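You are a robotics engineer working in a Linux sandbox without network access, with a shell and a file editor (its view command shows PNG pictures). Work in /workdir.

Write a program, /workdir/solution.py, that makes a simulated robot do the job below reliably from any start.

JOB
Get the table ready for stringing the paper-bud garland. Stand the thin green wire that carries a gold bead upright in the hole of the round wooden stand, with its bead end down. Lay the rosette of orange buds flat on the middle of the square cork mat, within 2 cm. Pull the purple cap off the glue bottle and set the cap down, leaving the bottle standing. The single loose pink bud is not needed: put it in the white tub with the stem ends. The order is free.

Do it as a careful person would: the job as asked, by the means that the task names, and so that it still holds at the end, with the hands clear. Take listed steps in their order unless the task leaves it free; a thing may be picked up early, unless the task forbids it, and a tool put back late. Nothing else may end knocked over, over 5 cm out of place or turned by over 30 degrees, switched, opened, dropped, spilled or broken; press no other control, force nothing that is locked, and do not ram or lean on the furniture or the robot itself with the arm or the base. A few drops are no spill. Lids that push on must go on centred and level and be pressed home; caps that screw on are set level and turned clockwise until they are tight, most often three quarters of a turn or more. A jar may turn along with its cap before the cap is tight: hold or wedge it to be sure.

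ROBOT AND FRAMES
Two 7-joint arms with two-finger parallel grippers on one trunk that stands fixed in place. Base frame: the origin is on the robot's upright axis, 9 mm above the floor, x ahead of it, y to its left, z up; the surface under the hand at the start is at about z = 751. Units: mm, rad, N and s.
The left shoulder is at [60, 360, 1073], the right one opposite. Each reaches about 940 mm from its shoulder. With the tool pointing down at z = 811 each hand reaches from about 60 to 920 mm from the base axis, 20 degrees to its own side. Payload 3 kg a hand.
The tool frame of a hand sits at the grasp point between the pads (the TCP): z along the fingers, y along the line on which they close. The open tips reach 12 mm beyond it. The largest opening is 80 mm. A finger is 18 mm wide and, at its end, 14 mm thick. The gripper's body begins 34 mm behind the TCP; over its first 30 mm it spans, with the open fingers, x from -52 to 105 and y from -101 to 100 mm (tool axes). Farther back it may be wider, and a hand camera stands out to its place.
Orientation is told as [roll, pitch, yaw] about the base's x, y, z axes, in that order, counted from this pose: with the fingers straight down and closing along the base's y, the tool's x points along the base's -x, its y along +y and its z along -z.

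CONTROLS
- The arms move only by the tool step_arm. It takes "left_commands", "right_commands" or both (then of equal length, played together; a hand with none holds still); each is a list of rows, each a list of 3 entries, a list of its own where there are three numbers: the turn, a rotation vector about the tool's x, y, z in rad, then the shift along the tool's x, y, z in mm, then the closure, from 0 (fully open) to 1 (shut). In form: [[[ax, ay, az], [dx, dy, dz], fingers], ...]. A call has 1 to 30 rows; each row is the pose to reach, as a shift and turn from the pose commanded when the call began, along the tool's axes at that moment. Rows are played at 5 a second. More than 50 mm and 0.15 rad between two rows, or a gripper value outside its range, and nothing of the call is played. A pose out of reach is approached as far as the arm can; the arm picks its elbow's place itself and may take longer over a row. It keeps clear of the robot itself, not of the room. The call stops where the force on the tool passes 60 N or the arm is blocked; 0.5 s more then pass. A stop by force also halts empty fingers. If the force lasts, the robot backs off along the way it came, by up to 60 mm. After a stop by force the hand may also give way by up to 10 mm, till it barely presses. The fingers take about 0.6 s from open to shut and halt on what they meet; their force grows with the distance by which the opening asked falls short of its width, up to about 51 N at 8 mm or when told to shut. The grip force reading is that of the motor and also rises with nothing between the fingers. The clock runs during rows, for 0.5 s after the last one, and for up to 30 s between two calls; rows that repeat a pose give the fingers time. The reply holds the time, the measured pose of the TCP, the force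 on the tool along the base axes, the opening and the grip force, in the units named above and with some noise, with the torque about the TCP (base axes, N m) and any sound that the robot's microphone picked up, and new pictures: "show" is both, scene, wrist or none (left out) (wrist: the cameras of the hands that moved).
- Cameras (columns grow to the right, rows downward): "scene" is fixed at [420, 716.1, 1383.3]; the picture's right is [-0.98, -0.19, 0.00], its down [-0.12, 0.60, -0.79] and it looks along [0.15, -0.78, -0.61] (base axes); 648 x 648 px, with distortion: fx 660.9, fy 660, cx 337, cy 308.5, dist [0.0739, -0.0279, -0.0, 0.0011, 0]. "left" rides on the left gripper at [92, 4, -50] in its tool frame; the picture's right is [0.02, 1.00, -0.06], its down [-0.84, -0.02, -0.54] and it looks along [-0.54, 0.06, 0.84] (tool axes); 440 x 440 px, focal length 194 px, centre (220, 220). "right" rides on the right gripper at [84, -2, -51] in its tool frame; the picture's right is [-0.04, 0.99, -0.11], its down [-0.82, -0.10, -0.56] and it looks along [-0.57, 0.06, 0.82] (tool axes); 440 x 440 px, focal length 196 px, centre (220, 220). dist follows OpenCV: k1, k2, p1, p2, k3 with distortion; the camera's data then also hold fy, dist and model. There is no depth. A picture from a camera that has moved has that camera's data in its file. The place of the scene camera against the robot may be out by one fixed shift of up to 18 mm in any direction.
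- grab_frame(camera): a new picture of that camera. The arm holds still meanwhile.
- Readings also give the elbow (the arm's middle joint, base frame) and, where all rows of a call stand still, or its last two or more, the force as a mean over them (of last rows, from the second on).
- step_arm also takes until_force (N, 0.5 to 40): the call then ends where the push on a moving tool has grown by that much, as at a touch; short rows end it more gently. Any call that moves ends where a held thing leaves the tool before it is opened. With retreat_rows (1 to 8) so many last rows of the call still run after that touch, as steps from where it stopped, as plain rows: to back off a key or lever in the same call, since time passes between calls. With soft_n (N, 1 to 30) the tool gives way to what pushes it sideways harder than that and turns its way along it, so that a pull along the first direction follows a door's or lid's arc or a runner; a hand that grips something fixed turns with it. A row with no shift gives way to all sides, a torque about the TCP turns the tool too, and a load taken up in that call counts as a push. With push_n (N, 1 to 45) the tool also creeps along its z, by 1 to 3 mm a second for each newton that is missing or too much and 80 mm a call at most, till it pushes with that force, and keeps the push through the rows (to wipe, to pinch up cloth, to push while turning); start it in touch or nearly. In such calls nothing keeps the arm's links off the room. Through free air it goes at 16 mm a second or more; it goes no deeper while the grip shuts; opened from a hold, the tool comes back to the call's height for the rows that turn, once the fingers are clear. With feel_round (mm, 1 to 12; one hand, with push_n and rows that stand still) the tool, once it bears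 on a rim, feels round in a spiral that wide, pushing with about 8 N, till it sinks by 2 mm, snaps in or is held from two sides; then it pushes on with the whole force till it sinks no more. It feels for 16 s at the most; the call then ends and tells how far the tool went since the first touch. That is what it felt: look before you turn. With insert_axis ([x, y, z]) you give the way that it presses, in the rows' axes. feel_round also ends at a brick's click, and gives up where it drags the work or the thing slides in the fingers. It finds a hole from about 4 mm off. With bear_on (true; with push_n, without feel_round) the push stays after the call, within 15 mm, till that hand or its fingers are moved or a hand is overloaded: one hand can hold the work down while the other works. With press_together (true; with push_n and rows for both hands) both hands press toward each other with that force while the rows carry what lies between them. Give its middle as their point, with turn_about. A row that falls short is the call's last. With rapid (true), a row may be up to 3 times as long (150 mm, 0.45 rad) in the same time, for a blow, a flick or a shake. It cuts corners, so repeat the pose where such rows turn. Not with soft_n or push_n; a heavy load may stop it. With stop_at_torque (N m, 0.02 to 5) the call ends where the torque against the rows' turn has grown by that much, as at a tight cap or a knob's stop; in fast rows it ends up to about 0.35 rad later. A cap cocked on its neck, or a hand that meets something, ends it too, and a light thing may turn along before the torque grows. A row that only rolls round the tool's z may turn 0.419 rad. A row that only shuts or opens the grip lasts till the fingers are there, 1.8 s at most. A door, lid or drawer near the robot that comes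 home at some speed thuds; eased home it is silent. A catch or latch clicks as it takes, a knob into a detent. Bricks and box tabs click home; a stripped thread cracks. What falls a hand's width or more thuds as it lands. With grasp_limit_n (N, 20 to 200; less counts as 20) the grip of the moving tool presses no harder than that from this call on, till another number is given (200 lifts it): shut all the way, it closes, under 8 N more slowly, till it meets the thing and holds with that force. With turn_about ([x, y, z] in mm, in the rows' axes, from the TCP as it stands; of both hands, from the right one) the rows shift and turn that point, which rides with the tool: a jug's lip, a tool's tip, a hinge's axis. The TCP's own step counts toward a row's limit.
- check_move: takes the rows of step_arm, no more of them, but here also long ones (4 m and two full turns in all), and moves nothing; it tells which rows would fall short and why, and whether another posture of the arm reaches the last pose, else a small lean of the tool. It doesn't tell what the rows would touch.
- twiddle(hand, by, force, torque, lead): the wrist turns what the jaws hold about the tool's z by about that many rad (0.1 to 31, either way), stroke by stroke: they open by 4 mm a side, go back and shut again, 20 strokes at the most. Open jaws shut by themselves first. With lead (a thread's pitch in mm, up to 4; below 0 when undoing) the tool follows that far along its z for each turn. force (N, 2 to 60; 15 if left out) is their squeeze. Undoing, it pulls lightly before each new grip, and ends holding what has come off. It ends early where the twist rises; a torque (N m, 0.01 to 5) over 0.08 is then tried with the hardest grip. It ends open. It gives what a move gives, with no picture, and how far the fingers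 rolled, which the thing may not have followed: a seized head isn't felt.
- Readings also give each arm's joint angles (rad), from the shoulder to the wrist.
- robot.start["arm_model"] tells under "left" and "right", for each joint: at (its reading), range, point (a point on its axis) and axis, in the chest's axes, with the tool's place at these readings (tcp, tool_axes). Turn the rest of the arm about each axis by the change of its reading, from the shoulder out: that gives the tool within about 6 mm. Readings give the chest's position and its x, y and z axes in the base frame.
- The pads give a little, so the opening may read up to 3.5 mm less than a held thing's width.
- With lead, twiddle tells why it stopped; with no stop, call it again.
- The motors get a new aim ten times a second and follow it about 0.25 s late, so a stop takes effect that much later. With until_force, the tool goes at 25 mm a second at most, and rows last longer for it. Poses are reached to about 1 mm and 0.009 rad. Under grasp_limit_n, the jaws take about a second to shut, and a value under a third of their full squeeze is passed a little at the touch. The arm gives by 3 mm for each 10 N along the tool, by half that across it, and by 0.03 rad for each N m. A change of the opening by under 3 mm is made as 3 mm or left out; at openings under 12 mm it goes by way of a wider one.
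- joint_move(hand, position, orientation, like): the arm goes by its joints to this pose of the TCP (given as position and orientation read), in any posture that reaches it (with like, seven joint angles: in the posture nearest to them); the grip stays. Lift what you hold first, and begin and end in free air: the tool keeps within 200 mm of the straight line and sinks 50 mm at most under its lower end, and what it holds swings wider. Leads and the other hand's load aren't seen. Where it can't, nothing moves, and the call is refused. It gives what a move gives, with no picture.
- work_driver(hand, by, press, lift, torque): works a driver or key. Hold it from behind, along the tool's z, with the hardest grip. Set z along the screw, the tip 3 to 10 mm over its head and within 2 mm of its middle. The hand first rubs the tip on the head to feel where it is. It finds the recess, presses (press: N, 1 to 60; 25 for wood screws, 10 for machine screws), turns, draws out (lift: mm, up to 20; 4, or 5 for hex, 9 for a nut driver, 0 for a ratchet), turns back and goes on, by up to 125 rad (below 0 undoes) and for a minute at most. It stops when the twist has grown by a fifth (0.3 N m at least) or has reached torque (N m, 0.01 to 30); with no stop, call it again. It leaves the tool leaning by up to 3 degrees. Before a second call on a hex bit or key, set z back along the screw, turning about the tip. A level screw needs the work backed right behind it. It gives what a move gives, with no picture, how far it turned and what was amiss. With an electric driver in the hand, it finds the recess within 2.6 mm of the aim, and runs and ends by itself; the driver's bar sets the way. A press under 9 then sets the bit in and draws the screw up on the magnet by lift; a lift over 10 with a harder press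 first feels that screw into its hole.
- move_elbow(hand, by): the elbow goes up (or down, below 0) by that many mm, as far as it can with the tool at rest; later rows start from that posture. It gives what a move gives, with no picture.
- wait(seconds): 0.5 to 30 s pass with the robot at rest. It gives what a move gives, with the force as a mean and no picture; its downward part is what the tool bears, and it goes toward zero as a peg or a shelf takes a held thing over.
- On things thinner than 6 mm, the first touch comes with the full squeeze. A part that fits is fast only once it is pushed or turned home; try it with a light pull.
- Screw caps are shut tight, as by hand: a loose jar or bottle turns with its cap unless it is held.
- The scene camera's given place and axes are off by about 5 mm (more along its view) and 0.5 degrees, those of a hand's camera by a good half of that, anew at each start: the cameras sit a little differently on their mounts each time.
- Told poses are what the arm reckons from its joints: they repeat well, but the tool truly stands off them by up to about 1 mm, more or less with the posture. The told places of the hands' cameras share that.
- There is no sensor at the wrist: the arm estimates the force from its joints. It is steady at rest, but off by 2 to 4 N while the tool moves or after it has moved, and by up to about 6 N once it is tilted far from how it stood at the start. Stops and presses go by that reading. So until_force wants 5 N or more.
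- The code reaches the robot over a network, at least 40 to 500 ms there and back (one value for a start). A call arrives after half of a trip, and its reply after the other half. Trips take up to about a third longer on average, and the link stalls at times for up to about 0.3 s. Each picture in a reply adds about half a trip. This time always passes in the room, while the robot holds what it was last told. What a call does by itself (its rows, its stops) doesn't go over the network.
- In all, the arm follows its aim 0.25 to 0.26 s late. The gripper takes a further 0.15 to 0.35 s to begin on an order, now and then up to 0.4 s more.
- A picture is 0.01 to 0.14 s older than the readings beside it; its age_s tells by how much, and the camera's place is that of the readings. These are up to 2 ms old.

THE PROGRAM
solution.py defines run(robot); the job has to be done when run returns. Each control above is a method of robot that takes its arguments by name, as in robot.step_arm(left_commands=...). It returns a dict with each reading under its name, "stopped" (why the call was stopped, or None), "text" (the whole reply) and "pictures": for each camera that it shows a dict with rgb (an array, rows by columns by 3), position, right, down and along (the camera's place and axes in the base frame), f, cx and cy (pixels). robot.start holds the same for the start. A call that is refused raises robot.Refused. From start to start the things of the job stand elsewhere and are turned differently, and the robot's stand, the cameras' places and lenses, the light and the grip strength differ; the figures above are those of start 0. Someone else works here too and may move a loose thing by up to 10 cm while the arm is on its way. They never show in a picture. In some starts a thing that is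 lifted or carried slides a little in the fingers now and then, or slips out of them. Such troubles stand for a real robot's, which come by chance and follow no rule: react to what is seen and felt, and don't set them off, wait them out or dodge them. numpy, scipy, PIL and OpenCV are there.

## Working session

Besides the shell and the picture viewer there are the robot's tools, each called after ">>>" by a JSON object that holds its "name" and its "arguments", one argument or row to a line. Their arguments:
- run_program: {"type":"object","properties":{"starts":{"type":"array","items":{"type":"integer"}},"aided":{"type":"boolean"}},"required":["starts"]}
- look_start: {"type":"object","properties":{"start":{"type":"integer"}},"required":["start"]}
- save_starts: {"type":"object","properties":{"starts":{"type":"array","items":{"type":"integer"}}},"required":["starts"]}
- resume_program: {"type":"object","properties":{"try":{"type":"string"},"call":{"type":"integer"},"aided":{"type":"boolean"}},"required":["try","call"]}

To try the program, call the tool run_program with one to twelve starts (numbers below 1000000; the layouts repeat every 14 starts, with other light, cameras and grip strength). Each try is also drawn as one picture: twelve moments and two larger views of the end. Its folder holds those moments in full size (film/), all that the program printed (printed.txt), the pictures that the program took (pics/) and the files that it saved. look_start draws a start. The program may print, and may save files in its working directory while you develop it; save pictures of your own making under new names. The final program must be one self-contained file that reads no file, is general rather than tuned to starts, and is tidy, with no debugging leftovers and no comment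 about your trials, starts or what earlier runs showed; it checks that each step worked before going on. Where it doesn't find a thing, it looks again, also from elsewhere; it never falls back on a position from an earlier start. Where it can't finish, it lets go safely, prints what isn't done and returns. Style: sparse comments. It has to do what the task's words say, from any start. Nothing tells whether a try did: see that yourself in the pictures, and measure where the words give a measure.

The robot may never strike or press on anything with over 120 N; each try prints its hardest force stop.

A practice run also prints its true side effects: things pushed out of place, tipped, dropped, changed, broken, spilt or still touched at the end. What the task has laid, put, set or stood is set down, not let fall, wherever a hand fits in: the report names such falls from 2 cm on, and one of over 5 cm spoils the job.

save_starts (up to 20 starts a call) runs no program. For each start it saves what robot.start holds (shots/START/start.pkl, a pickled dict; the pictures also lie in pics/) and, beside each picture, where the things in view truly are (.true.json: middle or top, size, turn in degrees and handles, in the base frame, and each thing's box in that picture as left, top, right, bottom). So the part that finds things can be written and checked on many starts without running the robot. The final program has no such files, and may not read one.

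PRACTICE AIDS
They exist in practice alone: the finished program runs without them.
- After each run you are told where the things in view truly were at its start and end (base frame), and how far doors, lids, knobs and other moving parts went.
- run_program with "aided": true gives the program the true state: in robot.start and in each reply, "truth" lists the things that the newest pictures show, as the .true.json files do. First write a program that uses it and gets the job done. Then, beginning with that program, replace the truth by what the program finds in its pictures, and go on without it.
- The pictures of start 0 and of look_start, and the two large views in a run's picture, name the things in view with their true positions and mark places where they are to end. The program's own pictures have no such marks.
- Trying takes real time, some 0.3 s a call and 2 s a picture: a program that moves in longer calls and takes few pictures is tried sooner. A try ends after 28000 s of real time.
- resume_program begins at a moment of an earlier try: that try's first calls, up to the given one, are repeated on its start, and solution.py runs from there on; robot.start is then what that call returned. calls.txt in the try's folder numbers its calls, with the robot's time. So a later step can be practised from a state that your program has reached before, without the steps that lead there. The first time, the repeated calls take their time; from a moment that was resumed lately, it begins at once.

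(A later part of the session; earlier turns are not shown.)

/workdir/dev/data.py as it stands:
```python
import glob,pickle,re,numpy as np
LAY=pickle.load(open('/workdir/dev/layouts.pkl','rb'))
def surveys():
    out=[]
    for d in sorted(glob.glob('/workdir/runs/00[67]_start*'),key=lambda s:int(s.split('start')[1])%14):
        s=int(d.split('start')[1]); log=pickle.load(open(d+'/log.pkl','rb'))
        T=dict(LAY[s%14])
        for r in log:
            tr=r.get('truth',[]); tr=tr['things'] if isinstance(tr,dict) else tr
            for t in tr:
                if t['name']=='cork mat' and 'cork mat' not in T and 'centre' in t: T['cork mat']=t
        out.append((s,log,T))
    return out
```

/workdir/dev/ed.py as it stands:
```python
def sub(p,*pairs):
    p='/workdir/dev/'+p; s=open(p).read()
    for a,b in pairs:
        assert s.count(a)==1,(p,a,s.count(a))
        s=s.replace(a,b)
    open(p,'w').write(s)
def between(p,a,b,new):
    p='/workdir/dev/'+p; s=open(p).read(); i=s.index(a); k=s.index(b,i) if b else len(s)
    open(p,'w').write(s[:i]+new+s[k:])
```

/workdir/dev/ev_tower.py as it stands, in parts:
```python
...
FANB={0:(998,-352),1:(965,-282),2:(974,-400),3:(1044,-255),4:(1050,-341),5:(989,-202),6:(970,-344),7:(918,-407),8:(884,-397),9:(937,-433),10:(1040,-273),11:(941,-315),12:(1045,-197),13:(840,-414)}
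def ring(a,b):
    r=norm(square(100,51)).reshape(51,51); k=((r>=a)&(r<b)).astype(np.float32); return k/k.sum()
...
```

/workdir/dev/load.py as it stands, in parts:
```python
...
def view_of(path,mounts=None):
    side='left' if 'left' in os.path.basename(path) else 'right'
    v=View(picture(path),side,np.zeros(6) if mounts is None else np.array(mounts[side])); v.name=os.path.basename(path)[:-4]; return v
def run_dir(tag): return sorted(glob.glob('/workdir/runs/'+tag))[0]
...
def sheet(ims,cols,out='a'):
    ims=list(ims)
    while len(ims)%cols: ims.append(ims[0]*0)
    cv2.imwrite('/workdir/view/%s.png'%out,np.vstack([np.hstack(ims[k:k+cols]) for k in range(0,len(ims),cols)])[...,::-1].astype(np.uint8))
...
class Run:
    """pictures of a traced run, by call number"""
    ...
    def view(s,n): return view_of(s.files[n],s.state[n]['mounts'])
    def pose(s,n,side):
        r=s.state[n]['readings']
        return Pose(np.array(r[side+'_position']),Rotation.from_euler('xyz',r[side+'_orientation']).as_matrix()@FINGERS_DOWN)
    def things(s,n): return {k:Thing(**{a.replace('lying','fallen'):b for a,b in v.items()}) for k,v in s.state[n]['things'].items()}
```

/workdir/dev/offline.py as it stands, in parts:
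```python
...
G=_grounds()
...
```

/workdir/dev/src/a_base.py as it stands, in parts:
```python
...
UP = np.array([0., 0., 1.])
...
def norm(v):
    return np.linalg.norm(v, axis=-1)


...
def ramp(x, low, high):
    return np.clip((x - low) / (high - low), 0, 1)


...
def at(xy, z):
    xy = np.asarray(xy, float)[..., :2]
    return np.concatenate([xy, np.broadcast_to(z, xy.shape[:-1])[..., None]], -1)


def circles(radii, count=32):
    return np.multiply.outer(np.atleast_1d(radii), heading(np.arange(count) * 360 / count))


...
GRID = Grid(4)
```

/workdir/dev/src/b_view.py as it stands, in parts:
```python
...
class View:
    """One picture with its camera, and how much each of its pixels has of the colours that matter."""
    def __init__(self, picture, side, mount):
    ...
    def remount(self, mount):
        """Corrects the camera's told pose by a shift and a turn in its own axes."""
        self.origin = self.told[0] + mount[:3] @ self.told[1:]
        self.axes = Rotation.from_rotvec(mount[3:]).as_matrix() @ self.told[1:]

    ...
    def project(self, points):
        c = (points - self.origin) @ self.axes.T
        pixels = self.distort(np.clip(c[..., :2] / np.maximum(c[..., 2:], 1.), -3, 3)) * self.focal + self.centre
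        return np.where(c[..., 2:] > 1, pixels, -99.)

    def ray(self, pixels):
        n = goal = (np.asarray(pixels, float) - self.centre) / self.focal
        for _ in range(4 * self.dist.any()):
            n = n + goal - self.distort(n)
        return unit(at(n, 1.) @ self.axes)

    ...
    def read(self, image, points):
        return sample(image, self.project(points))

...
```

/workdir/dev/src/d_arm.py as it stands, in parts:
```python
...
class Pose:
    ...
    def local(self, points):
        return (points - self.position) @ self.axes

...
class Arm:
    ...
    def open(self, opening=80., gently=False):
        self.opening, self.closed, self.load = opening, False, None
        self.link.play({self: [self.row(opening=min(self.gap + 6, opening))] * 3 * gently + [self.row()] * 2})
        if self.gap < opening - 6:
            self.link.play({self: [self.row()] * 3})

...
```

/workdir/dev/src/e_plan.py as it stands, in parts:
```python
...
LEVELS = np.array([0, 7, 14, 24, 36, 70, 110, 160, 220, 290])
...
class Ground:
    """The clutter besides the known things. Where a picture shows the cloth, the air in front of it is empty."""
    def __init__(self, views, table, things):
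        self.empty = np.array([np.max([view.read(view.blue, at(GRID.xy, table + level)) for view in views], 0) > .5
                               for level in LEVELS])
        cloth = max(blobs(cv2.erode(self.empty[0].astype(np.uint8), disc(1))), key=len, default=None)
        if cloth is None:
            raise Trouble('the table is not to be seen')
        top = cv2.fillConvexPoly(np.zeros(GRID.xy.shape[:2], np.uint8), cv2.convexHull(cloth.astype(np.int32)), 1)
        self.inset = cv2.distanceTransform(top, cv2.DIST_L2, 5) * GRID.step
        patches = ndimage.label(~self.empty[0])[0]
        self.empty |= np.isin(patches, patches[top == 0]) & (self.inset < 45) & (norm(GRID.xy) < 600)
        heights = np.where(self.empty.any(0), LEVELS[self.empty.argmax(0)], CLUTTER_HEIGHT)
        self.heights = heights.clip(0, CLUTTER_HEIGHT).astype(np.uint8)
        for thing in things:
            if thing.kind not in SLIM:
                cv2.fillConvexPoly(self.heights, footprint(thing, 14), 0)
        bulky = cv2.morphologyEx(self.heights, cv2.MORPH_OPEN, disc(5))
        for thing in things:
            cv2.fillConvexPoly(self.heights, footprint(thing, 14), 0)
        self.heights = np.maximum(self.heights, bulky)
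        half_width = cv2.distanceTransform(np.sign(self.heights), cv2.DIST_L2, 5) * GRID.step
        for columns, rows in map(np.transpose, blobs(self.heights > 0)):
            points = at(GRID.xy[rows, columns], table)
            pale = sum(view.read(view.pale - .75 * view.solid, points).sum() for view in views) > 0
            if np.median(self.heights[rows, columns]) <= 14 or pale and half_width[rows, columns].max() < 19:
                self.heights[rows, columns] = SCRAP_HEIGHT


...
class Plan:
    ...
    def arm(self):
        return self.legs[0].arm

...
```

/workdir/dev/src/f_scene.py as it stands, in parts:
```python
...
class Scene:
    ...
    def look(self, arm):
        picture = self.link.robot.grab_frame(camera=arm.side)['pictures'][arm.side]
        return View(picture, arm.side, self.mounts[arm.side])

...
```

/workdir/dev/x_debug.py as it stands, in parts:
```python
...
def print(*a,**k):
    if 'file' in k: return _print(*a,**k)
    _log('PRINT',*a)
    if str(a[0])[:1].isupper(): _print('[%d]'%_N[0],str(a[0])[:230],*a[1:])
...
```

View /workdir/view/a.png

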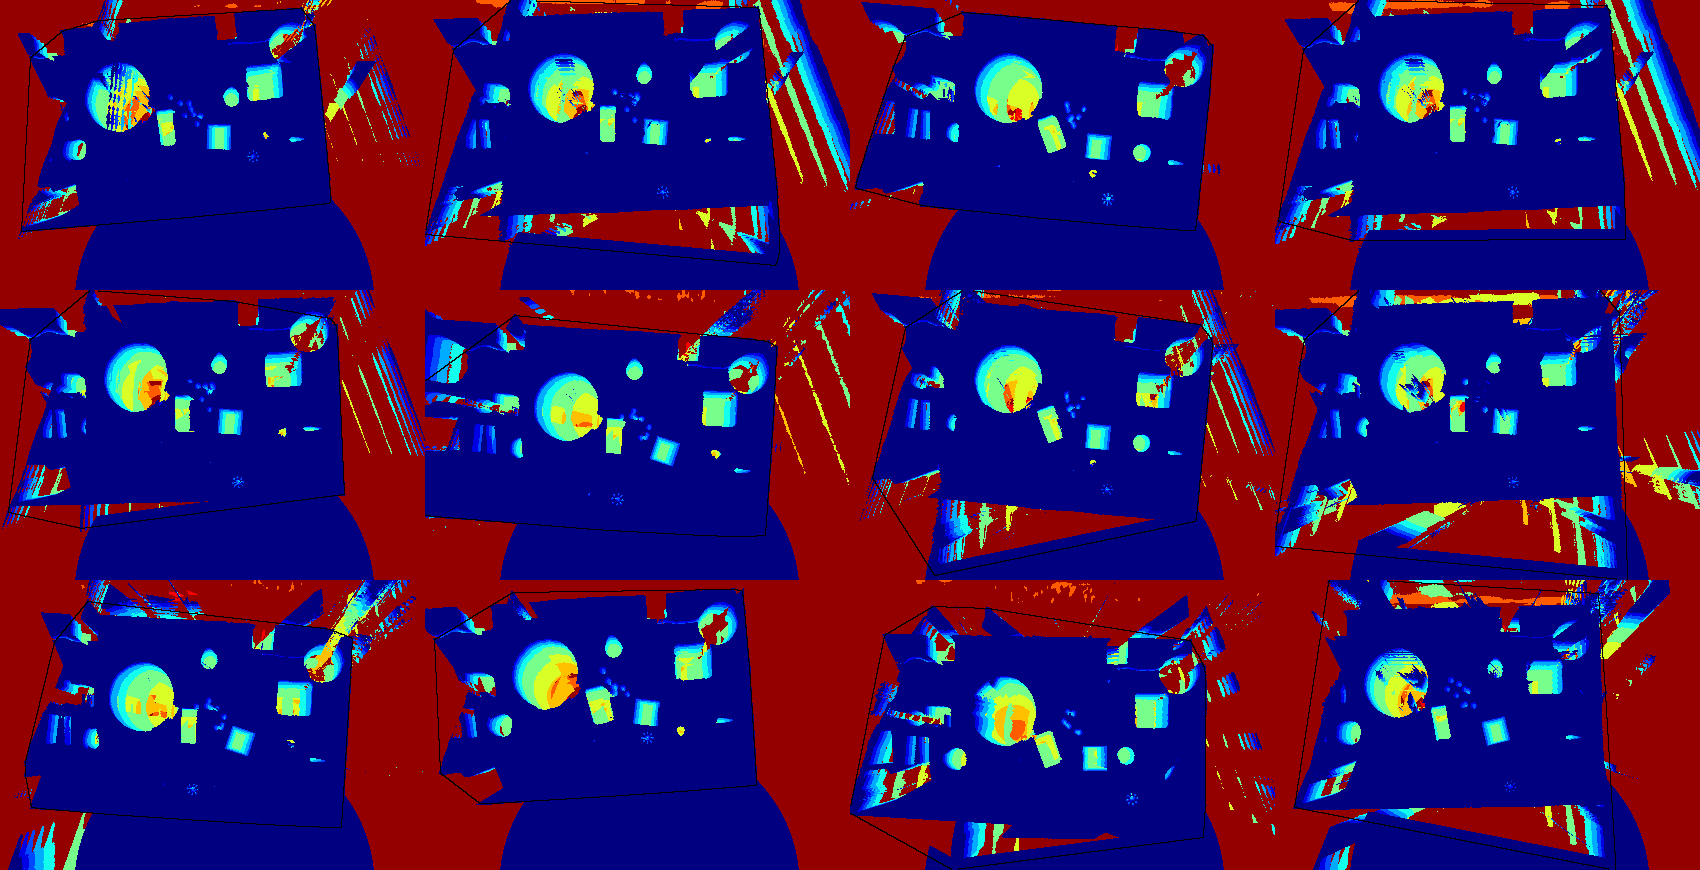

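```bash
cd /workdir && cat dev/src/b_view.py; sed -n '/^def crop/,$p' dev/load.py; cat > /tmp/t.py <<'E'
import sys; sys.path.insert(0,'/workdir/dev')
from load import *
ims=[]
for tag,calls in (('052_start144',(3,6,9,12,5)),('050_start116',(6,9,12,5,11)),('053_start156',(6,9,12,5,11))):
    R=Run(tag)
    for c in calls:
        v=R.view(c); im=v.rgb.copy(); e=cv2.morphologyEx((v.blue>.5).astype(np.uint8),cv2.MORPH_GRADIENT,np.ones((2,2)))>0; im[e]=(255,255,0); ims.append(cv2.resize(im.clip(0,255).astype(np.uint8),(330,330),interpolation=cv2.INTER_AREA))
sheet(ims,5)
E
python /tmp/t.py
```

```text
# ---------------------------------------------------------------- pictures

class View:
    """One picture with its camera, and how much each of its pixels has of the colours that matter."""

    def __init__(self, picture, side, mount):
        self.side = side
        self.rgb = picture['rgb'].astype(np.float32)
        self.told = np.array([picture[k] for k in ('position', 'right', 'down', 'along')], float)
        self.remount(mount)
        self.focal = np.array([picture['f'], picture.get('fy', picture['f'])], float)
        self.centre = np.array([picture['cx'], picture['cy']], float) - 0.5
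        self.dist = np.array(picture.get('dist', np.zeros(5)), float)
        self.light = self.rgb.mean(2)
        r, g, b = cv2.split(self.rgb / (self.rgb.max(2, keepdims=True) + 10))
        self.blue = ramp(b - r, .3, .55) * ramp(g - r, .03, .15) * ramp(b - g, -.02, .08)
        self.solid = 1 - self.blue
        self.warm = ramp(r - b, .08, .25) * ramp(g - b, -.04, .04) * ramp(r - g, -.06, .02)
        self.purple = ramp(np.minimum(r, b) - g, .03, .14) * ramp(b - r, 0, .1) * ramp(b - g, .2, .35)
        self.violet = ramp(r - g, -.05, .04) * ramp(b - r, 0, .1) * ramp(b - g, .2, .35)
        self.pink = ramp(r - g, .06, .2) * ramp(b - g, -.08, .02) * ramp(b - r, .35, .15)
        self.green = ramp(g - r, .04, .16) * ramp(g - b, -.16, .02)
        self.gold = ramp(r - b, -.3, 0)
        self.pale = ramp(np.minimum(np.minimum(r, g), b), .45, .6)

    def remount(self, mount):
        """Corrects the camera's told pose by a shift and a turn in its own axes."""
        self.origin = self.told[0] + mount[:3] @ self.told[1:]
        self.axes = Rotation.from_rotvec(mount[3:]).as_matrix() @ self.told[1:]

    def distort(self, n):
        if not self.dist.any():
            return n
        k1, k2, p1, p2, k3 = self.dist
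        x, y = n[..., 0], n[..., 1]
        r = np.minimum(x * x + y * y, 1.)
        tangent = np.stack([2 * p1 * x * y + p2 * (r + 2 * x * x), p1 * (r + 2 * y * y) + 2 * p2 * x * y], -1)
        return n * (1 + r * (k1 + r * (k2 + r * k3)))[..., None] + tangent

    def project(self, points):
        c = (points - self.origin) @ self.axes.T
        pixels = self.distort(np.clip(c[..., :2] / np.maximum(c[..., 2:], 1.), -3, 3)) * self.focal + self.centre
        return np.where(c[..., 2:] > 1, pixels, -99.)

    def ray(self, pixels):
        n = goal = (np.asarray(pixels, float) - self.centre) / self.focal
        for _ in range(4 * self.dist.any()):
            n = n + goal - self.distort(n)
        return unit(at(n, 1.) @ self.axes)

    def on_plane(self, pixels, z):
        ray = self.ray(pixels)
        return (self.origin + ray * ((z - self.origin[2]) / np.minimum(ray[..., 2], -1e-3))[..., None])[..., :2]

    def read(self, image, points):
        return sample(image, self.project(points))

    def framed(self, pixels):
        return ((pixels > 0) & (pixels < np.array(self.light.shape[::-1]) - 1)).all(-1)

    def pixel_size(self, point):
        return max((point - self.origin) @ self.axes[2], 1.) / self.focal[0]

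    def spots(self, image, z, least, most):
        """The middle pixel and all pixels of each patch of that colour whose area, at that height, is in bounds."""
        for pixels in blobs(image > .4, 2):
            weights = image[pixels[:, 1], pixels[:, 0]]
            middle = np.average(pixels, 0, weights)
            point = at(self.on_plane(middle, z), z)
            area = weights.sum() * self.pixel_size(point) ** 2 * (self.ray(middle) @ self.axes[2])
            if 200 < norm(point[:2]) < 1100 and least < area < most:
                yield middle, pixels

    def islands(self, z, least, most):
        """Middles of the things on the blue cloth whose half width is within the bounds."""
        cover = cv2.medianBlur((self.read(self.blue, at(GRID.xy, z)) < .5).astype(np.uint8), 3)
        width = cv2.distanceTransform(cover, cv2.DIST_L2, 5) * GRID.step
        peaks = (width >= cv2.dilate(width, disc(4)) - 2) & (width > least) & (width < most)
        return [GRID.corner + GRID.step * cells.mean(0) for cells in blobs(peaks)]

    def edges(self, points, image, reach, count=56):
        """Looks for the edge of a colour round the outline of a convex body: normals, distances, how clean."""
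        hull = cv2.convexHull(self.project(points).astype(np.float32))[:, 0].astype(float)
        sides = np.roll(hull, -1, 0) - hull
        run = np.r_[0, np.cumsum(norm(sides))]
        marks = (np.arange(count) + .5) * run[-1] / count
        k = np.clip(np.searchsorted(run, marks) - 1, 0, len(hull) - 1)
        outline = hull[k] + unit(sides[k]) * (marks - run[k])[:, None]
        normals = unit(sides[k])[:, ::-1] * [1, -1]
        pixels = outline[:, None] + normals[:, None] * np.linspace(-reach, reach, 15)[:, None]
        values = sample(image, pixels)
        clean = (values[:, :2].mean(1) - values[:, -2:].mean(1) > .6) & self.framed(pixels).all(1)
        return normals, (outline * normals).sum(1) + (values.mean(1) - .5) * 2 * reach * 15 / 14, clean

    def fit(self, parts, xy, z, yaw=None, reaches=(14, 8, 4, 3)):
        """Fits convex parts, each with its colour, to the picture: place, yaw and the share of outline matched."""
        def placed(points, guess):
            return points @ turn('z', guess[2]).T + at(guess[:2], z)

        def misfit(guess):
            return np.concatenate([(self.project(placed(points, guess)) @ normals.T).max(0) + guess[3] - distances
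                                   for (points, _), (normals, distances, _) in zip(parts, found)])

        guess = np.array([*xy, yaw or 0., 0.])
        size = self.pixel_size(at(xy, z))
        for reach in reaches:
            found = [self.edges(placed(points, guess), image, max(2.5, min(reach, np.ptp(points[:, 0]) / 3) / size))
                     for points, image in parts]
            clean = np.concatenate([part[2] for part in found])
            if clean.mean() < .2:
                return guess[:2], guess[2], 0.
            stiffness = np.array([.02, .02, 9. if yaw is None else .02, 1.5])
            start = guess * [1, 1, 1, 0]
            guess = least_squares(lambda g: np.r_[misfit(g)[clean], (g - start) * stiffness], guess,
                                  loss='soft_l1', f_scale=.7, max_nfev=6).x
        matched = clean & (abs(misfit(guess)) < 1 + .8 / size)
        return guess[:2], guess[2], matched.mean() * ramp(abs(guess[3]), 2.5 + 2 / size, 1.2 + 1.5 / size)
def crop(v,p,r,size=200):
    q=v.project(np.array(p,float)) if len(p)==3 else p
    return cv2.resize(cv2.getRectSubPix(v.rgb.astype(np.uint8),(2*r,2*r),(float(q[0]),float(q[1]))),(size,size),interpolation=cv2.INTER_CUBIC)
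def sheet(ims,cols,out='a'):
    ims=list(ims)
    while len(ims)%cols: ims.append(ims[0]*0)
    cv2.imwrite('/workdir/view/%s.png'%out,np.vstack([np.hstack(ims[k:k+cols]) for k in range(0,len(ims),cols)])[...,::-1].astype(np.uint8))
import pickle as _pk
class Run:
    """pictures of a traced run, by call number"""
    def __init__(s,tag):
        s.dir=run_dir(tag); s.state=_pk.load(open(s.dir+'/state.pkl','rb'))
        files=sorted(f for f in glob.glob(s.dir+'/pics/*.png') if '/000_' not in f)
        s.files=dict(zip(sorted(s.state),files))
    def view(s,n): return view_of(s.files[n],s.state[n]['mounts'])
    def pose(s,n,side):
        r=s.state[n]['readings']
        return Pose(np.array(r[side+'_position']),Rotation.from_euler('xyz',r[side+'_orientation']).as_matrix()@FINGERS_DOWN)
    def things(s,n): return {k:Thing(**{a.replace('lying','fallen'):b for a,b in v.items()}) for k,v in s.state[n]['things'].items()}
```

View /workdir/view/a.png

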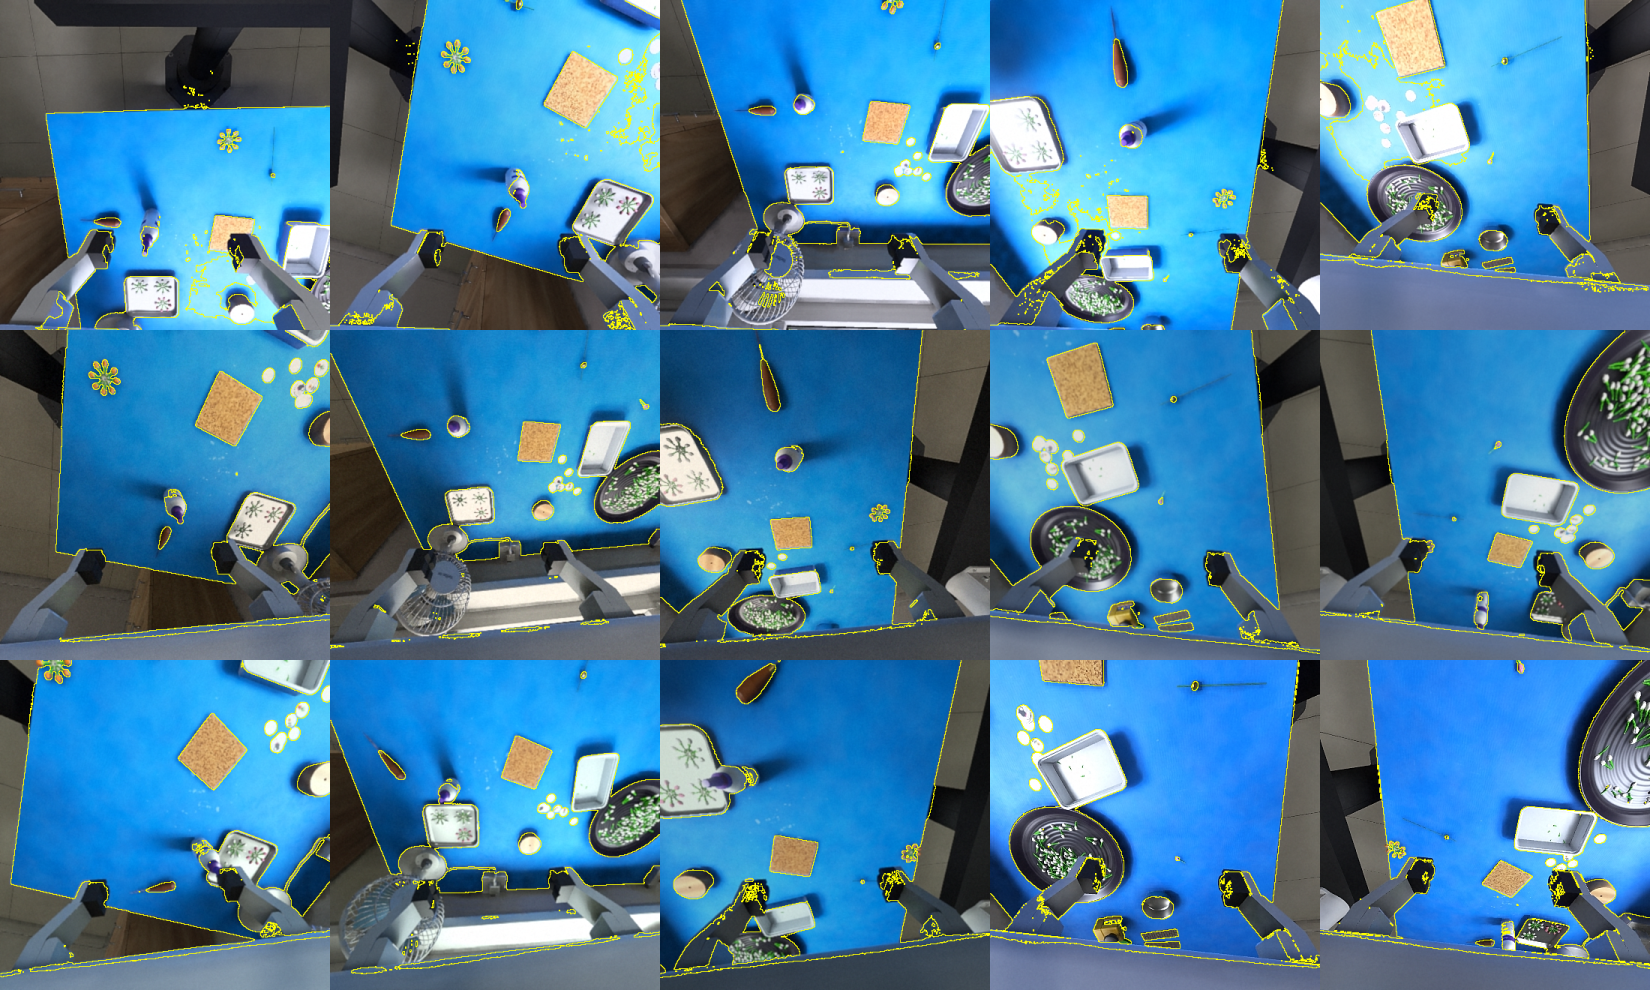

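```bash
cd /workdir/dev && rm -rf src_059 && cp -r src src_059 && cat > /tmp/e3.py <<'E'
import sys; sys.path.insert(0,'/workdir/dev')
from ed import *
sub('src/b_view.py',
("""    def spots(self, image""","""    def past_hand(self, pose):
        \"\"\"The pixels that the open hand, which mirrors the cloth, leaves free.\"\"\"
        eye, rays = pose.local(self.origin), self.ray(np.indices(self.light.shape[::-1]).T) @ pose.axes
        _, y, z = cv2.split(eye - rays * eye[0] / np.minimum(rays[..., :1], -1e-3))
        return (z > 18) | (z > -18) & ((abs(y) < 33) | (abs(y) > 82 - z))

    def spots(self, image"""))
E
python /tmp/e3.py; cd ..; cat > /tmp/t.py <<'E'
import sys; sys.path.insert(0,'/workdir/dev')
from load import *
ims=[]
for tag,calls in (('052_start144',(3,6,9,12,5)),('050_start116',(6,9,12,5,11)),('053_start156',(6,9,12,5,11))):
    R=Run(tag)
    for c in calls:
        v=R.view(c); im=v.rgb.copy(); e=cv2.morphologyEx(v.past_hand(R.pose(c,v.side)).astype(np.uint8),cv2.MORPH_GRADIENT,np.ones((2,2)))>0; im[e]=(255,255,0); ims.append(cv2.resize(im[220:].clip(0,255).astype(np.uint8),(330,165),interpolation=cv2.INTER_AREA))
sheet(ims,5)
E
python /tmp/t.py
```

```text
(no output)
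```

View /workdir/view/a.png

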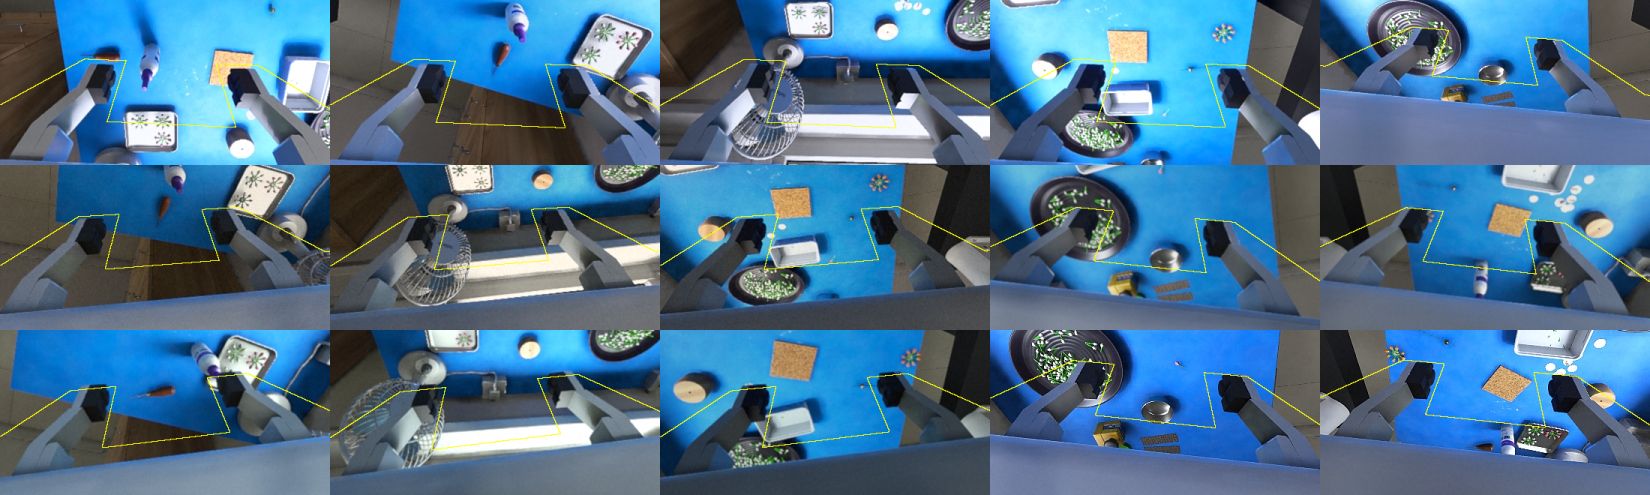

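```bash
cd /workdir/dev && cat > /tmp/e4.py <<'E'
import sys; sys.path.insert(0,'/workdir/dev')
from ed import *
sub('src/b_view.py',
("""    def __init__(self, picture, side, mount):
        self.side = side
""","""    def __init__(self, picture, side, mount, hand):
        self.side, self.hand = side, hand
"""),
("""    def past_hand(self, pose):
        \"\"\"The pixels that the open hand, which mirrors the cloth, leaves free.\"\"\"
        eye, rays = pose.local(self.origin), self.ray(np.indices(self.light.shape[::-1]).T) @ pose.axes
""","""    def cloth(self):
        \"\"\"What is blue, without the open hand, which mirrors that colour.\"\"\"
        eye, rays = self.hand.local(self.origin), self.ray(np.indices(self.blue.shape[::-1]).T) @ self.hand.axes
"""),
("return (z > 18) | (z > -18) & ((abs(y) < 33) | (abs(y) > 82 - z))","return self.blue * ((z > 18) | (z > -18) & ((abs(y) < 33) | (abs(y) > 82 - z)))"))
sub('src/f_scene.py',("return View(picture, arm.side, self.mounts[arm.side])","return View(picture, arm.side, self.mounts[arm.side], arm.pose)"))
sub('src/e_plan.py',
("""        self.empty = np.array([np.max([view.read(view.blue, at(GRID.xy, table + level)) for view in views], 0) > .5
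                               for level in LEVELS])
""","""        layers = np.array([at(GRID.xy, table + level) for level in LEVELS])
        self.empty = np.max([view.read(view.cloth(), layers) > .5 for view in views], 0)
"""))
sub('load.py',("np.array(mounts[side])); v.name","np.array(mounts[side]),None); v.name"),
("    def view(s,n): return view_of(s.files[n],s.state[n]['mounts'])","    def view(s,n):\n        v=view_of(s.files[n],s.state[n]['mounts']); v.hand=s.pose(n,v.side); return v"))
E
python /tmp/e4.py; cd ..; grep -n "def sample" -A12 dev/src/a_base.py; cat > dev/regr.py <<'E'
"""regr.py PART: recomputes the grounds of traced runs -> /tmp/gr/"""
import os; os.environ['OMP_NUM_THREADS']=os.environ['OPENBLAS_NUM_THREADS']='1'
import sys,zlib,pickle,time; sys.path.insert(0,'/workdir/dev')
from load import *
cv2.setNumThreads(1); os.makedirs('/tmp/gr',exist_ok=True)
for d in sorted(glob.glob('/workdir/runs/05[0-3]*')+glob.glob('/workdir/runs/04[68]*'))[int(sys.argv[1])::2]:
    R=Run(os.path.basename(d)); GG=pickle.load(open(d+'/ground.pkl','rb'))
    for n in sorted(GG)[:2]:
        calls=[c for c in sorted(R.state) if c<n][-(8 if n<15 else 4):]; nxt=min(c for c in R.state if c>n)
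        V=[R.view(c) for c in calls]
        for v in V: v.remount(R.state[nxt]['mounts'][v.side])
        g=Ground(V,R.state[nxt]['table'],list(R.things(nxt).values()))
        open('/tmp/gr/%s_%d'%(os.path.basename(d),n),'wb').write(zlib.compress(pickle.dumps(g.__dict__),1))
E
time (python dev/regr.py 0 & python dev/regr.py 1; wait); ls /tmp/gr | wc -l
```

```text
114:def sample(image, pixels):
115-    """Interpolated values at (column, row) places, zero outside the image."""
116-    pixels = np.asarray(pixels, np.float32)
117-    flat = pixels.reshape(-1, 2)
118-    padded = np.pad(flat, ((0, -len(flat) % 256), (0, 0))).reshape(-1, 256, 2)
119-    values = cv2.remap(image.astype(np.float32, copy=False), padded, None, cv2.INTER_LINEAR)
120-    return values.reshape(-1, *image.shape[2:])[:len(flat)].reshape(*pixels.shape[:-1], *image.shape[2:])
121-
122-
123-class Grid:
124-    """Square cells over all the ground that the arms can get to."""
125-
126-    def __init__(self, step):
132
real	0m53.111s
user	1m32.862s
sys	0m6.531s
```

```bash
cd /workdir && cat > /tmp/t.py <<'E'
import sys; sys.path.insert(0,'/workdir/dev')
from ev_tower import *
A=[];B=[];ims=[]
def pic(g):
    first=np.where(g['empty'].any(0),g['empty'].argmax(0),10)
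    h=cv2.applyColorMap((first*25).astype(np.uint8),cv2.COLORMAP_JET)[...,::-1].copy(); h[(g['inset']>0)&(g['inset']<6)]=0
    return np.ascontiguousarray(h.transpose(1,0,2)[::-1,::-1])
for f in sorted(glob.glob('/tmp/gr/*')):
    tag,n=os.path.basename(f).rsplit('_',1); n=int(n); lay=int(tag.split('start')[1])%14; g=pickle.loads(zlib.decompress(open(f,'rb').read()))
    cloth=(g['empty'][0]&(g['inset']>0)).astype(np.float32); never=(~g['empty'].any(0)).astype(np.float32)
    inn=cv2.filter2D(cloth,-1,ring(0,68)); out=cv2.filter2D(cloth,-1,ring(76,90)); nv=cv2.filter2D(never,-1,ring(0,50))
    s=(out-2*inn)*ramp(nv,.1,.35)
    near=norm(GRID.xy-FANB[lay])<45
    for m,L in((near,A),(norm(GRID.xy-FANB[lay])>80,B)):
        k=np.unravel_index(np.where(m,s,-1).argmax(),s.shape); L.append((n,lay,*(GRID.xy[k]-FANB[lay]),s[k],inn[k],out[k],nv[k],g['inset'][k]))
    bad=B[-1][4]>A[-1][4]-.1 or norm(np.array(A[-1][2:4]))>15
    if bad: print(tag,n,np.array(A[-1][2:]),np.array(B[-1][2:]))
    ims.append((A[-1][4]-B[-1][4],pic(g)))
A=np.array(A);B=np.array(B)
for sel in(A[:,0]<14,A[:,0]>=14):
  for L in(A,B): print(np.percentile(L[sel][:,4],[0,5,25,50,75,95,99,100],axis=0),np.percentile(L[sel][:,7],[0,5,50],axis=0))
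sheet([i for _,i in sorted(ims,key=lambda a:a[0])[:24:3]],4)
E
python /tmp/t.py | tail -40
```

```text
046_start107 43 [  7.    -3.     0.68  -0.     0.68   0.7  116.  ] [-121.    117.      0.6     0.      0.68    0.32  227.15]
048_start112 43 [-2.    0.    0.66 -0.    0.66  0.99 70.3 ] [-134.    104.      0.61    0.      0.61    0.36  212.  ]
048_start114 13 [-2.    4.    0.63  0.    0.63  0.98 68.73] [-130.    120.      0.7     0.      0.7     0.42  224.  ]
048_start114 43 [  2.     4.     0.68   0.     0.68   0.91 116.  ] [-130.    120.      0.67    0.      0.67    0.4   224.  ]
048_start121 13 [ 7.   -3.    0.52 -0.    0.52  0.98 52.73] [-121.    113.      0.65    0.      0.65    0.44  213.31]
048_start121 43 [ 7.   -3.    0.53  0.    0.53  0.98 55.14] [-121.    109.      0.61    0.      0.61    0.44  210.9 ]
050_start112 50 [ 2.    0.    0.64  0.    0.64  0.98 67.11] [-134.    104.      0.6     0.      0.6     0.36  212.  ]
050_start114 13 [-2.    4.    0.63  0.    0.63  0.96 68.73] [-130.    120.      0.7     0.      0.7     0.42  224.  ]
050_start114 50 [ -2.     4.     0.67   0.     0.67   0.93 116.  ] [-126.    120.      0.66    0.      0.66    0.39  224.79]
050_start121 13 [ 7.   -3.    0.52  0.    0.52  0.98 55.14] [-121.    109.      0.67   -0.      0.67    0.44  213.31]
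050_start121 50 [ 7.   -3.    0.52 -0.    0.52  0.98 55.14] [-117.    113.      0.59    0.      0.59    0.44  210.11]
051_start126 13 [  2.     0.     0.64   0.     0.64   0.99 116.  ] [-134.    108.      0.59    0.      0.6     0.35  220.  ]
051_start126 50 [-2.    0.    0.62  0.    0.62  0.99 70.3 ] [-130.    104.      0.58    0.      0.58    0.36  216.  ]
051_start130 13 [-10.     5.     0.57   0.     0.57   0.79  49.54] [-154.    101.      0.53    0.      0.65    0.3   214.11]
051_start132 13 [ -6.     4.     0.69   0.     0.69   1.   111.05] [-154.    104.      0.71    0.      0.72    0.35  224.  ]
051_start132 49 [ -6.     4.     0.68  -0.     0.68   0.99 112.66] [-154.    104.      0.69   -0.      0.69    0.4   224.  ]
051_start134 52 [-12.     9.     0.5    0.     0.5    1.    35.15] [148.   957.     0.4    0.05   0.5    0.59  12.79]
051_start135 13 [  7.    -3.     0.69   0.     0.69   0.86 109.45] [-121.    117.      0.71    0.      0.71    0.37  224.  ]
051_start135 50 [  7.    -3.     0.69   0.     0.69   0.91 112.66] [-121.    117.      0.7     0.      0.7     0.37  224.  ]
052_start142 13 [-2.    4.    0.62  0.    0.62  0.78 67.11] [-142.    120.      0.58    0.01    0.66    0.33  224.  ]
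052_start146 49 [-10.     4.     0.59   0.     0.59   0.81  54.36] [-150.    104.      0.69    0.      0.69    0.36  216.5 ]
053_start149 13 [ 7.   -3.    0.63  0.    0.63  0.98 87.96] [-121.    109.      0.69    0.      0.69    0.42  216.  ]
053_start149 50 [ 3.   -3.    0.6   0.    0.6   0.97 52.73] [-125.    113.      0.65    0.      0.65    0.4   213.31]
053_start156 13 [  2.     0.     0.68   0.     0.68   0.81 112.  ] [-134.    116.      0.7     0.01    0.72    0.36  220.  ]
[0.52 0.55 0.59 0.63 0.69 0.74 0.77 0.77] [0.31 0.55 0.78]
[0.35 0.37 0.39 0.4  0.42 0.7  0.71 0.71] [0.27 0.35 1.  ]
[0.48 0.52 0.59 0.62 0.67 0.7  0.74 0.77] [0.44 0.67 0.85]
[0.31 0.33 0.37 0.4  0.44 0.66 0.69 0.7 ] [0.26 0.29 0.67]
```

View /workdir/view/a.png

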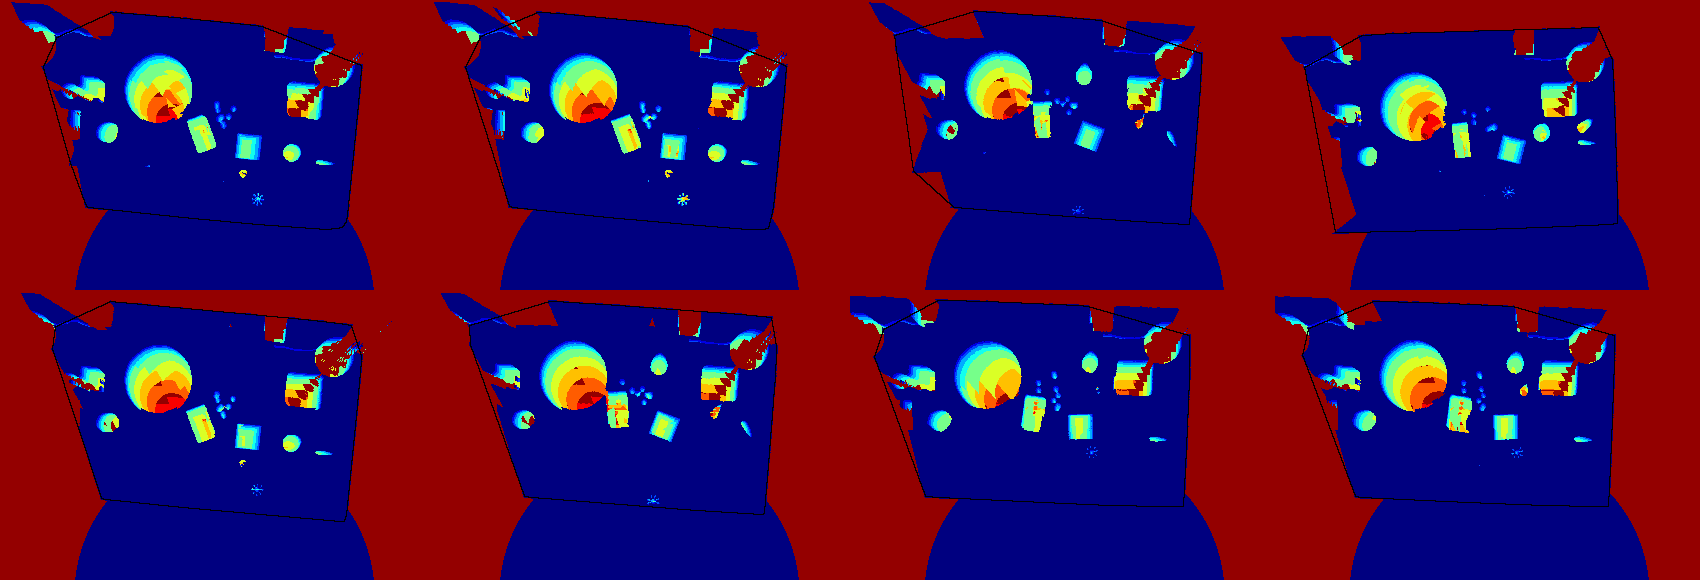

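```bash
cd /workdir && cat > /tmp/t.py <<'E'
import sys; sys.path.insert(0,'/workdir/dev')
from ev_tower import *
ims=[]
for tag in ('053_start153','053_start156','053_start151','053_start149'):
    R=Run(tag); lay=int(tag[-3:])%14; f=G[lay][0]['desk fan vanes']; v=R.view(9); im=cv2.resize(v.rgb.astype(np.uint8),None,fx=2,fy=2,interpolation=cv2.INTER_CUBIC)
    a=np.array(f['axis']); table=R.state[max(R.state)]['table']; c=np.r_[f['centre'][:2],table+191]; print(tag,f['centre'],a,FANB[lay])
    for r,off,col in((100,0,(255,255,0)),(35,-35,(255,0,0))):
        P=c+a*off+circles(r,48)[0]@[UP,np.cross(a,UP)]; cv2.polylines(im,[np.rint(2*v.project(P)).astype(np.int32)],True,col)
    cv2.polylines(im,[np.rint(2*v.project(at(FANB[lay]+circles(75,48)[0],table))).astype(np.int32)],True,(0,255,0))
    ims.append(im[280:880,:420])
sheet(ims,4)
E
python /tmp/t.py
```

```text
053_start153 [807.0, -386.0, 958.0] [ 0.78 -0.63  0.  ] (840, -414)
053_start156 [944.0, -368.0, 957.0] [ 0.74 -0.67  0.  ] (974, -400)
053_start151 [905.0, -287.0, 951.0] [ 0.78 -0.62  0.  ] (941, -315)
053_start149 [916.0, -408.0, 951.0] [ 0.73 -0.69  0.  ] (937, -433)
```

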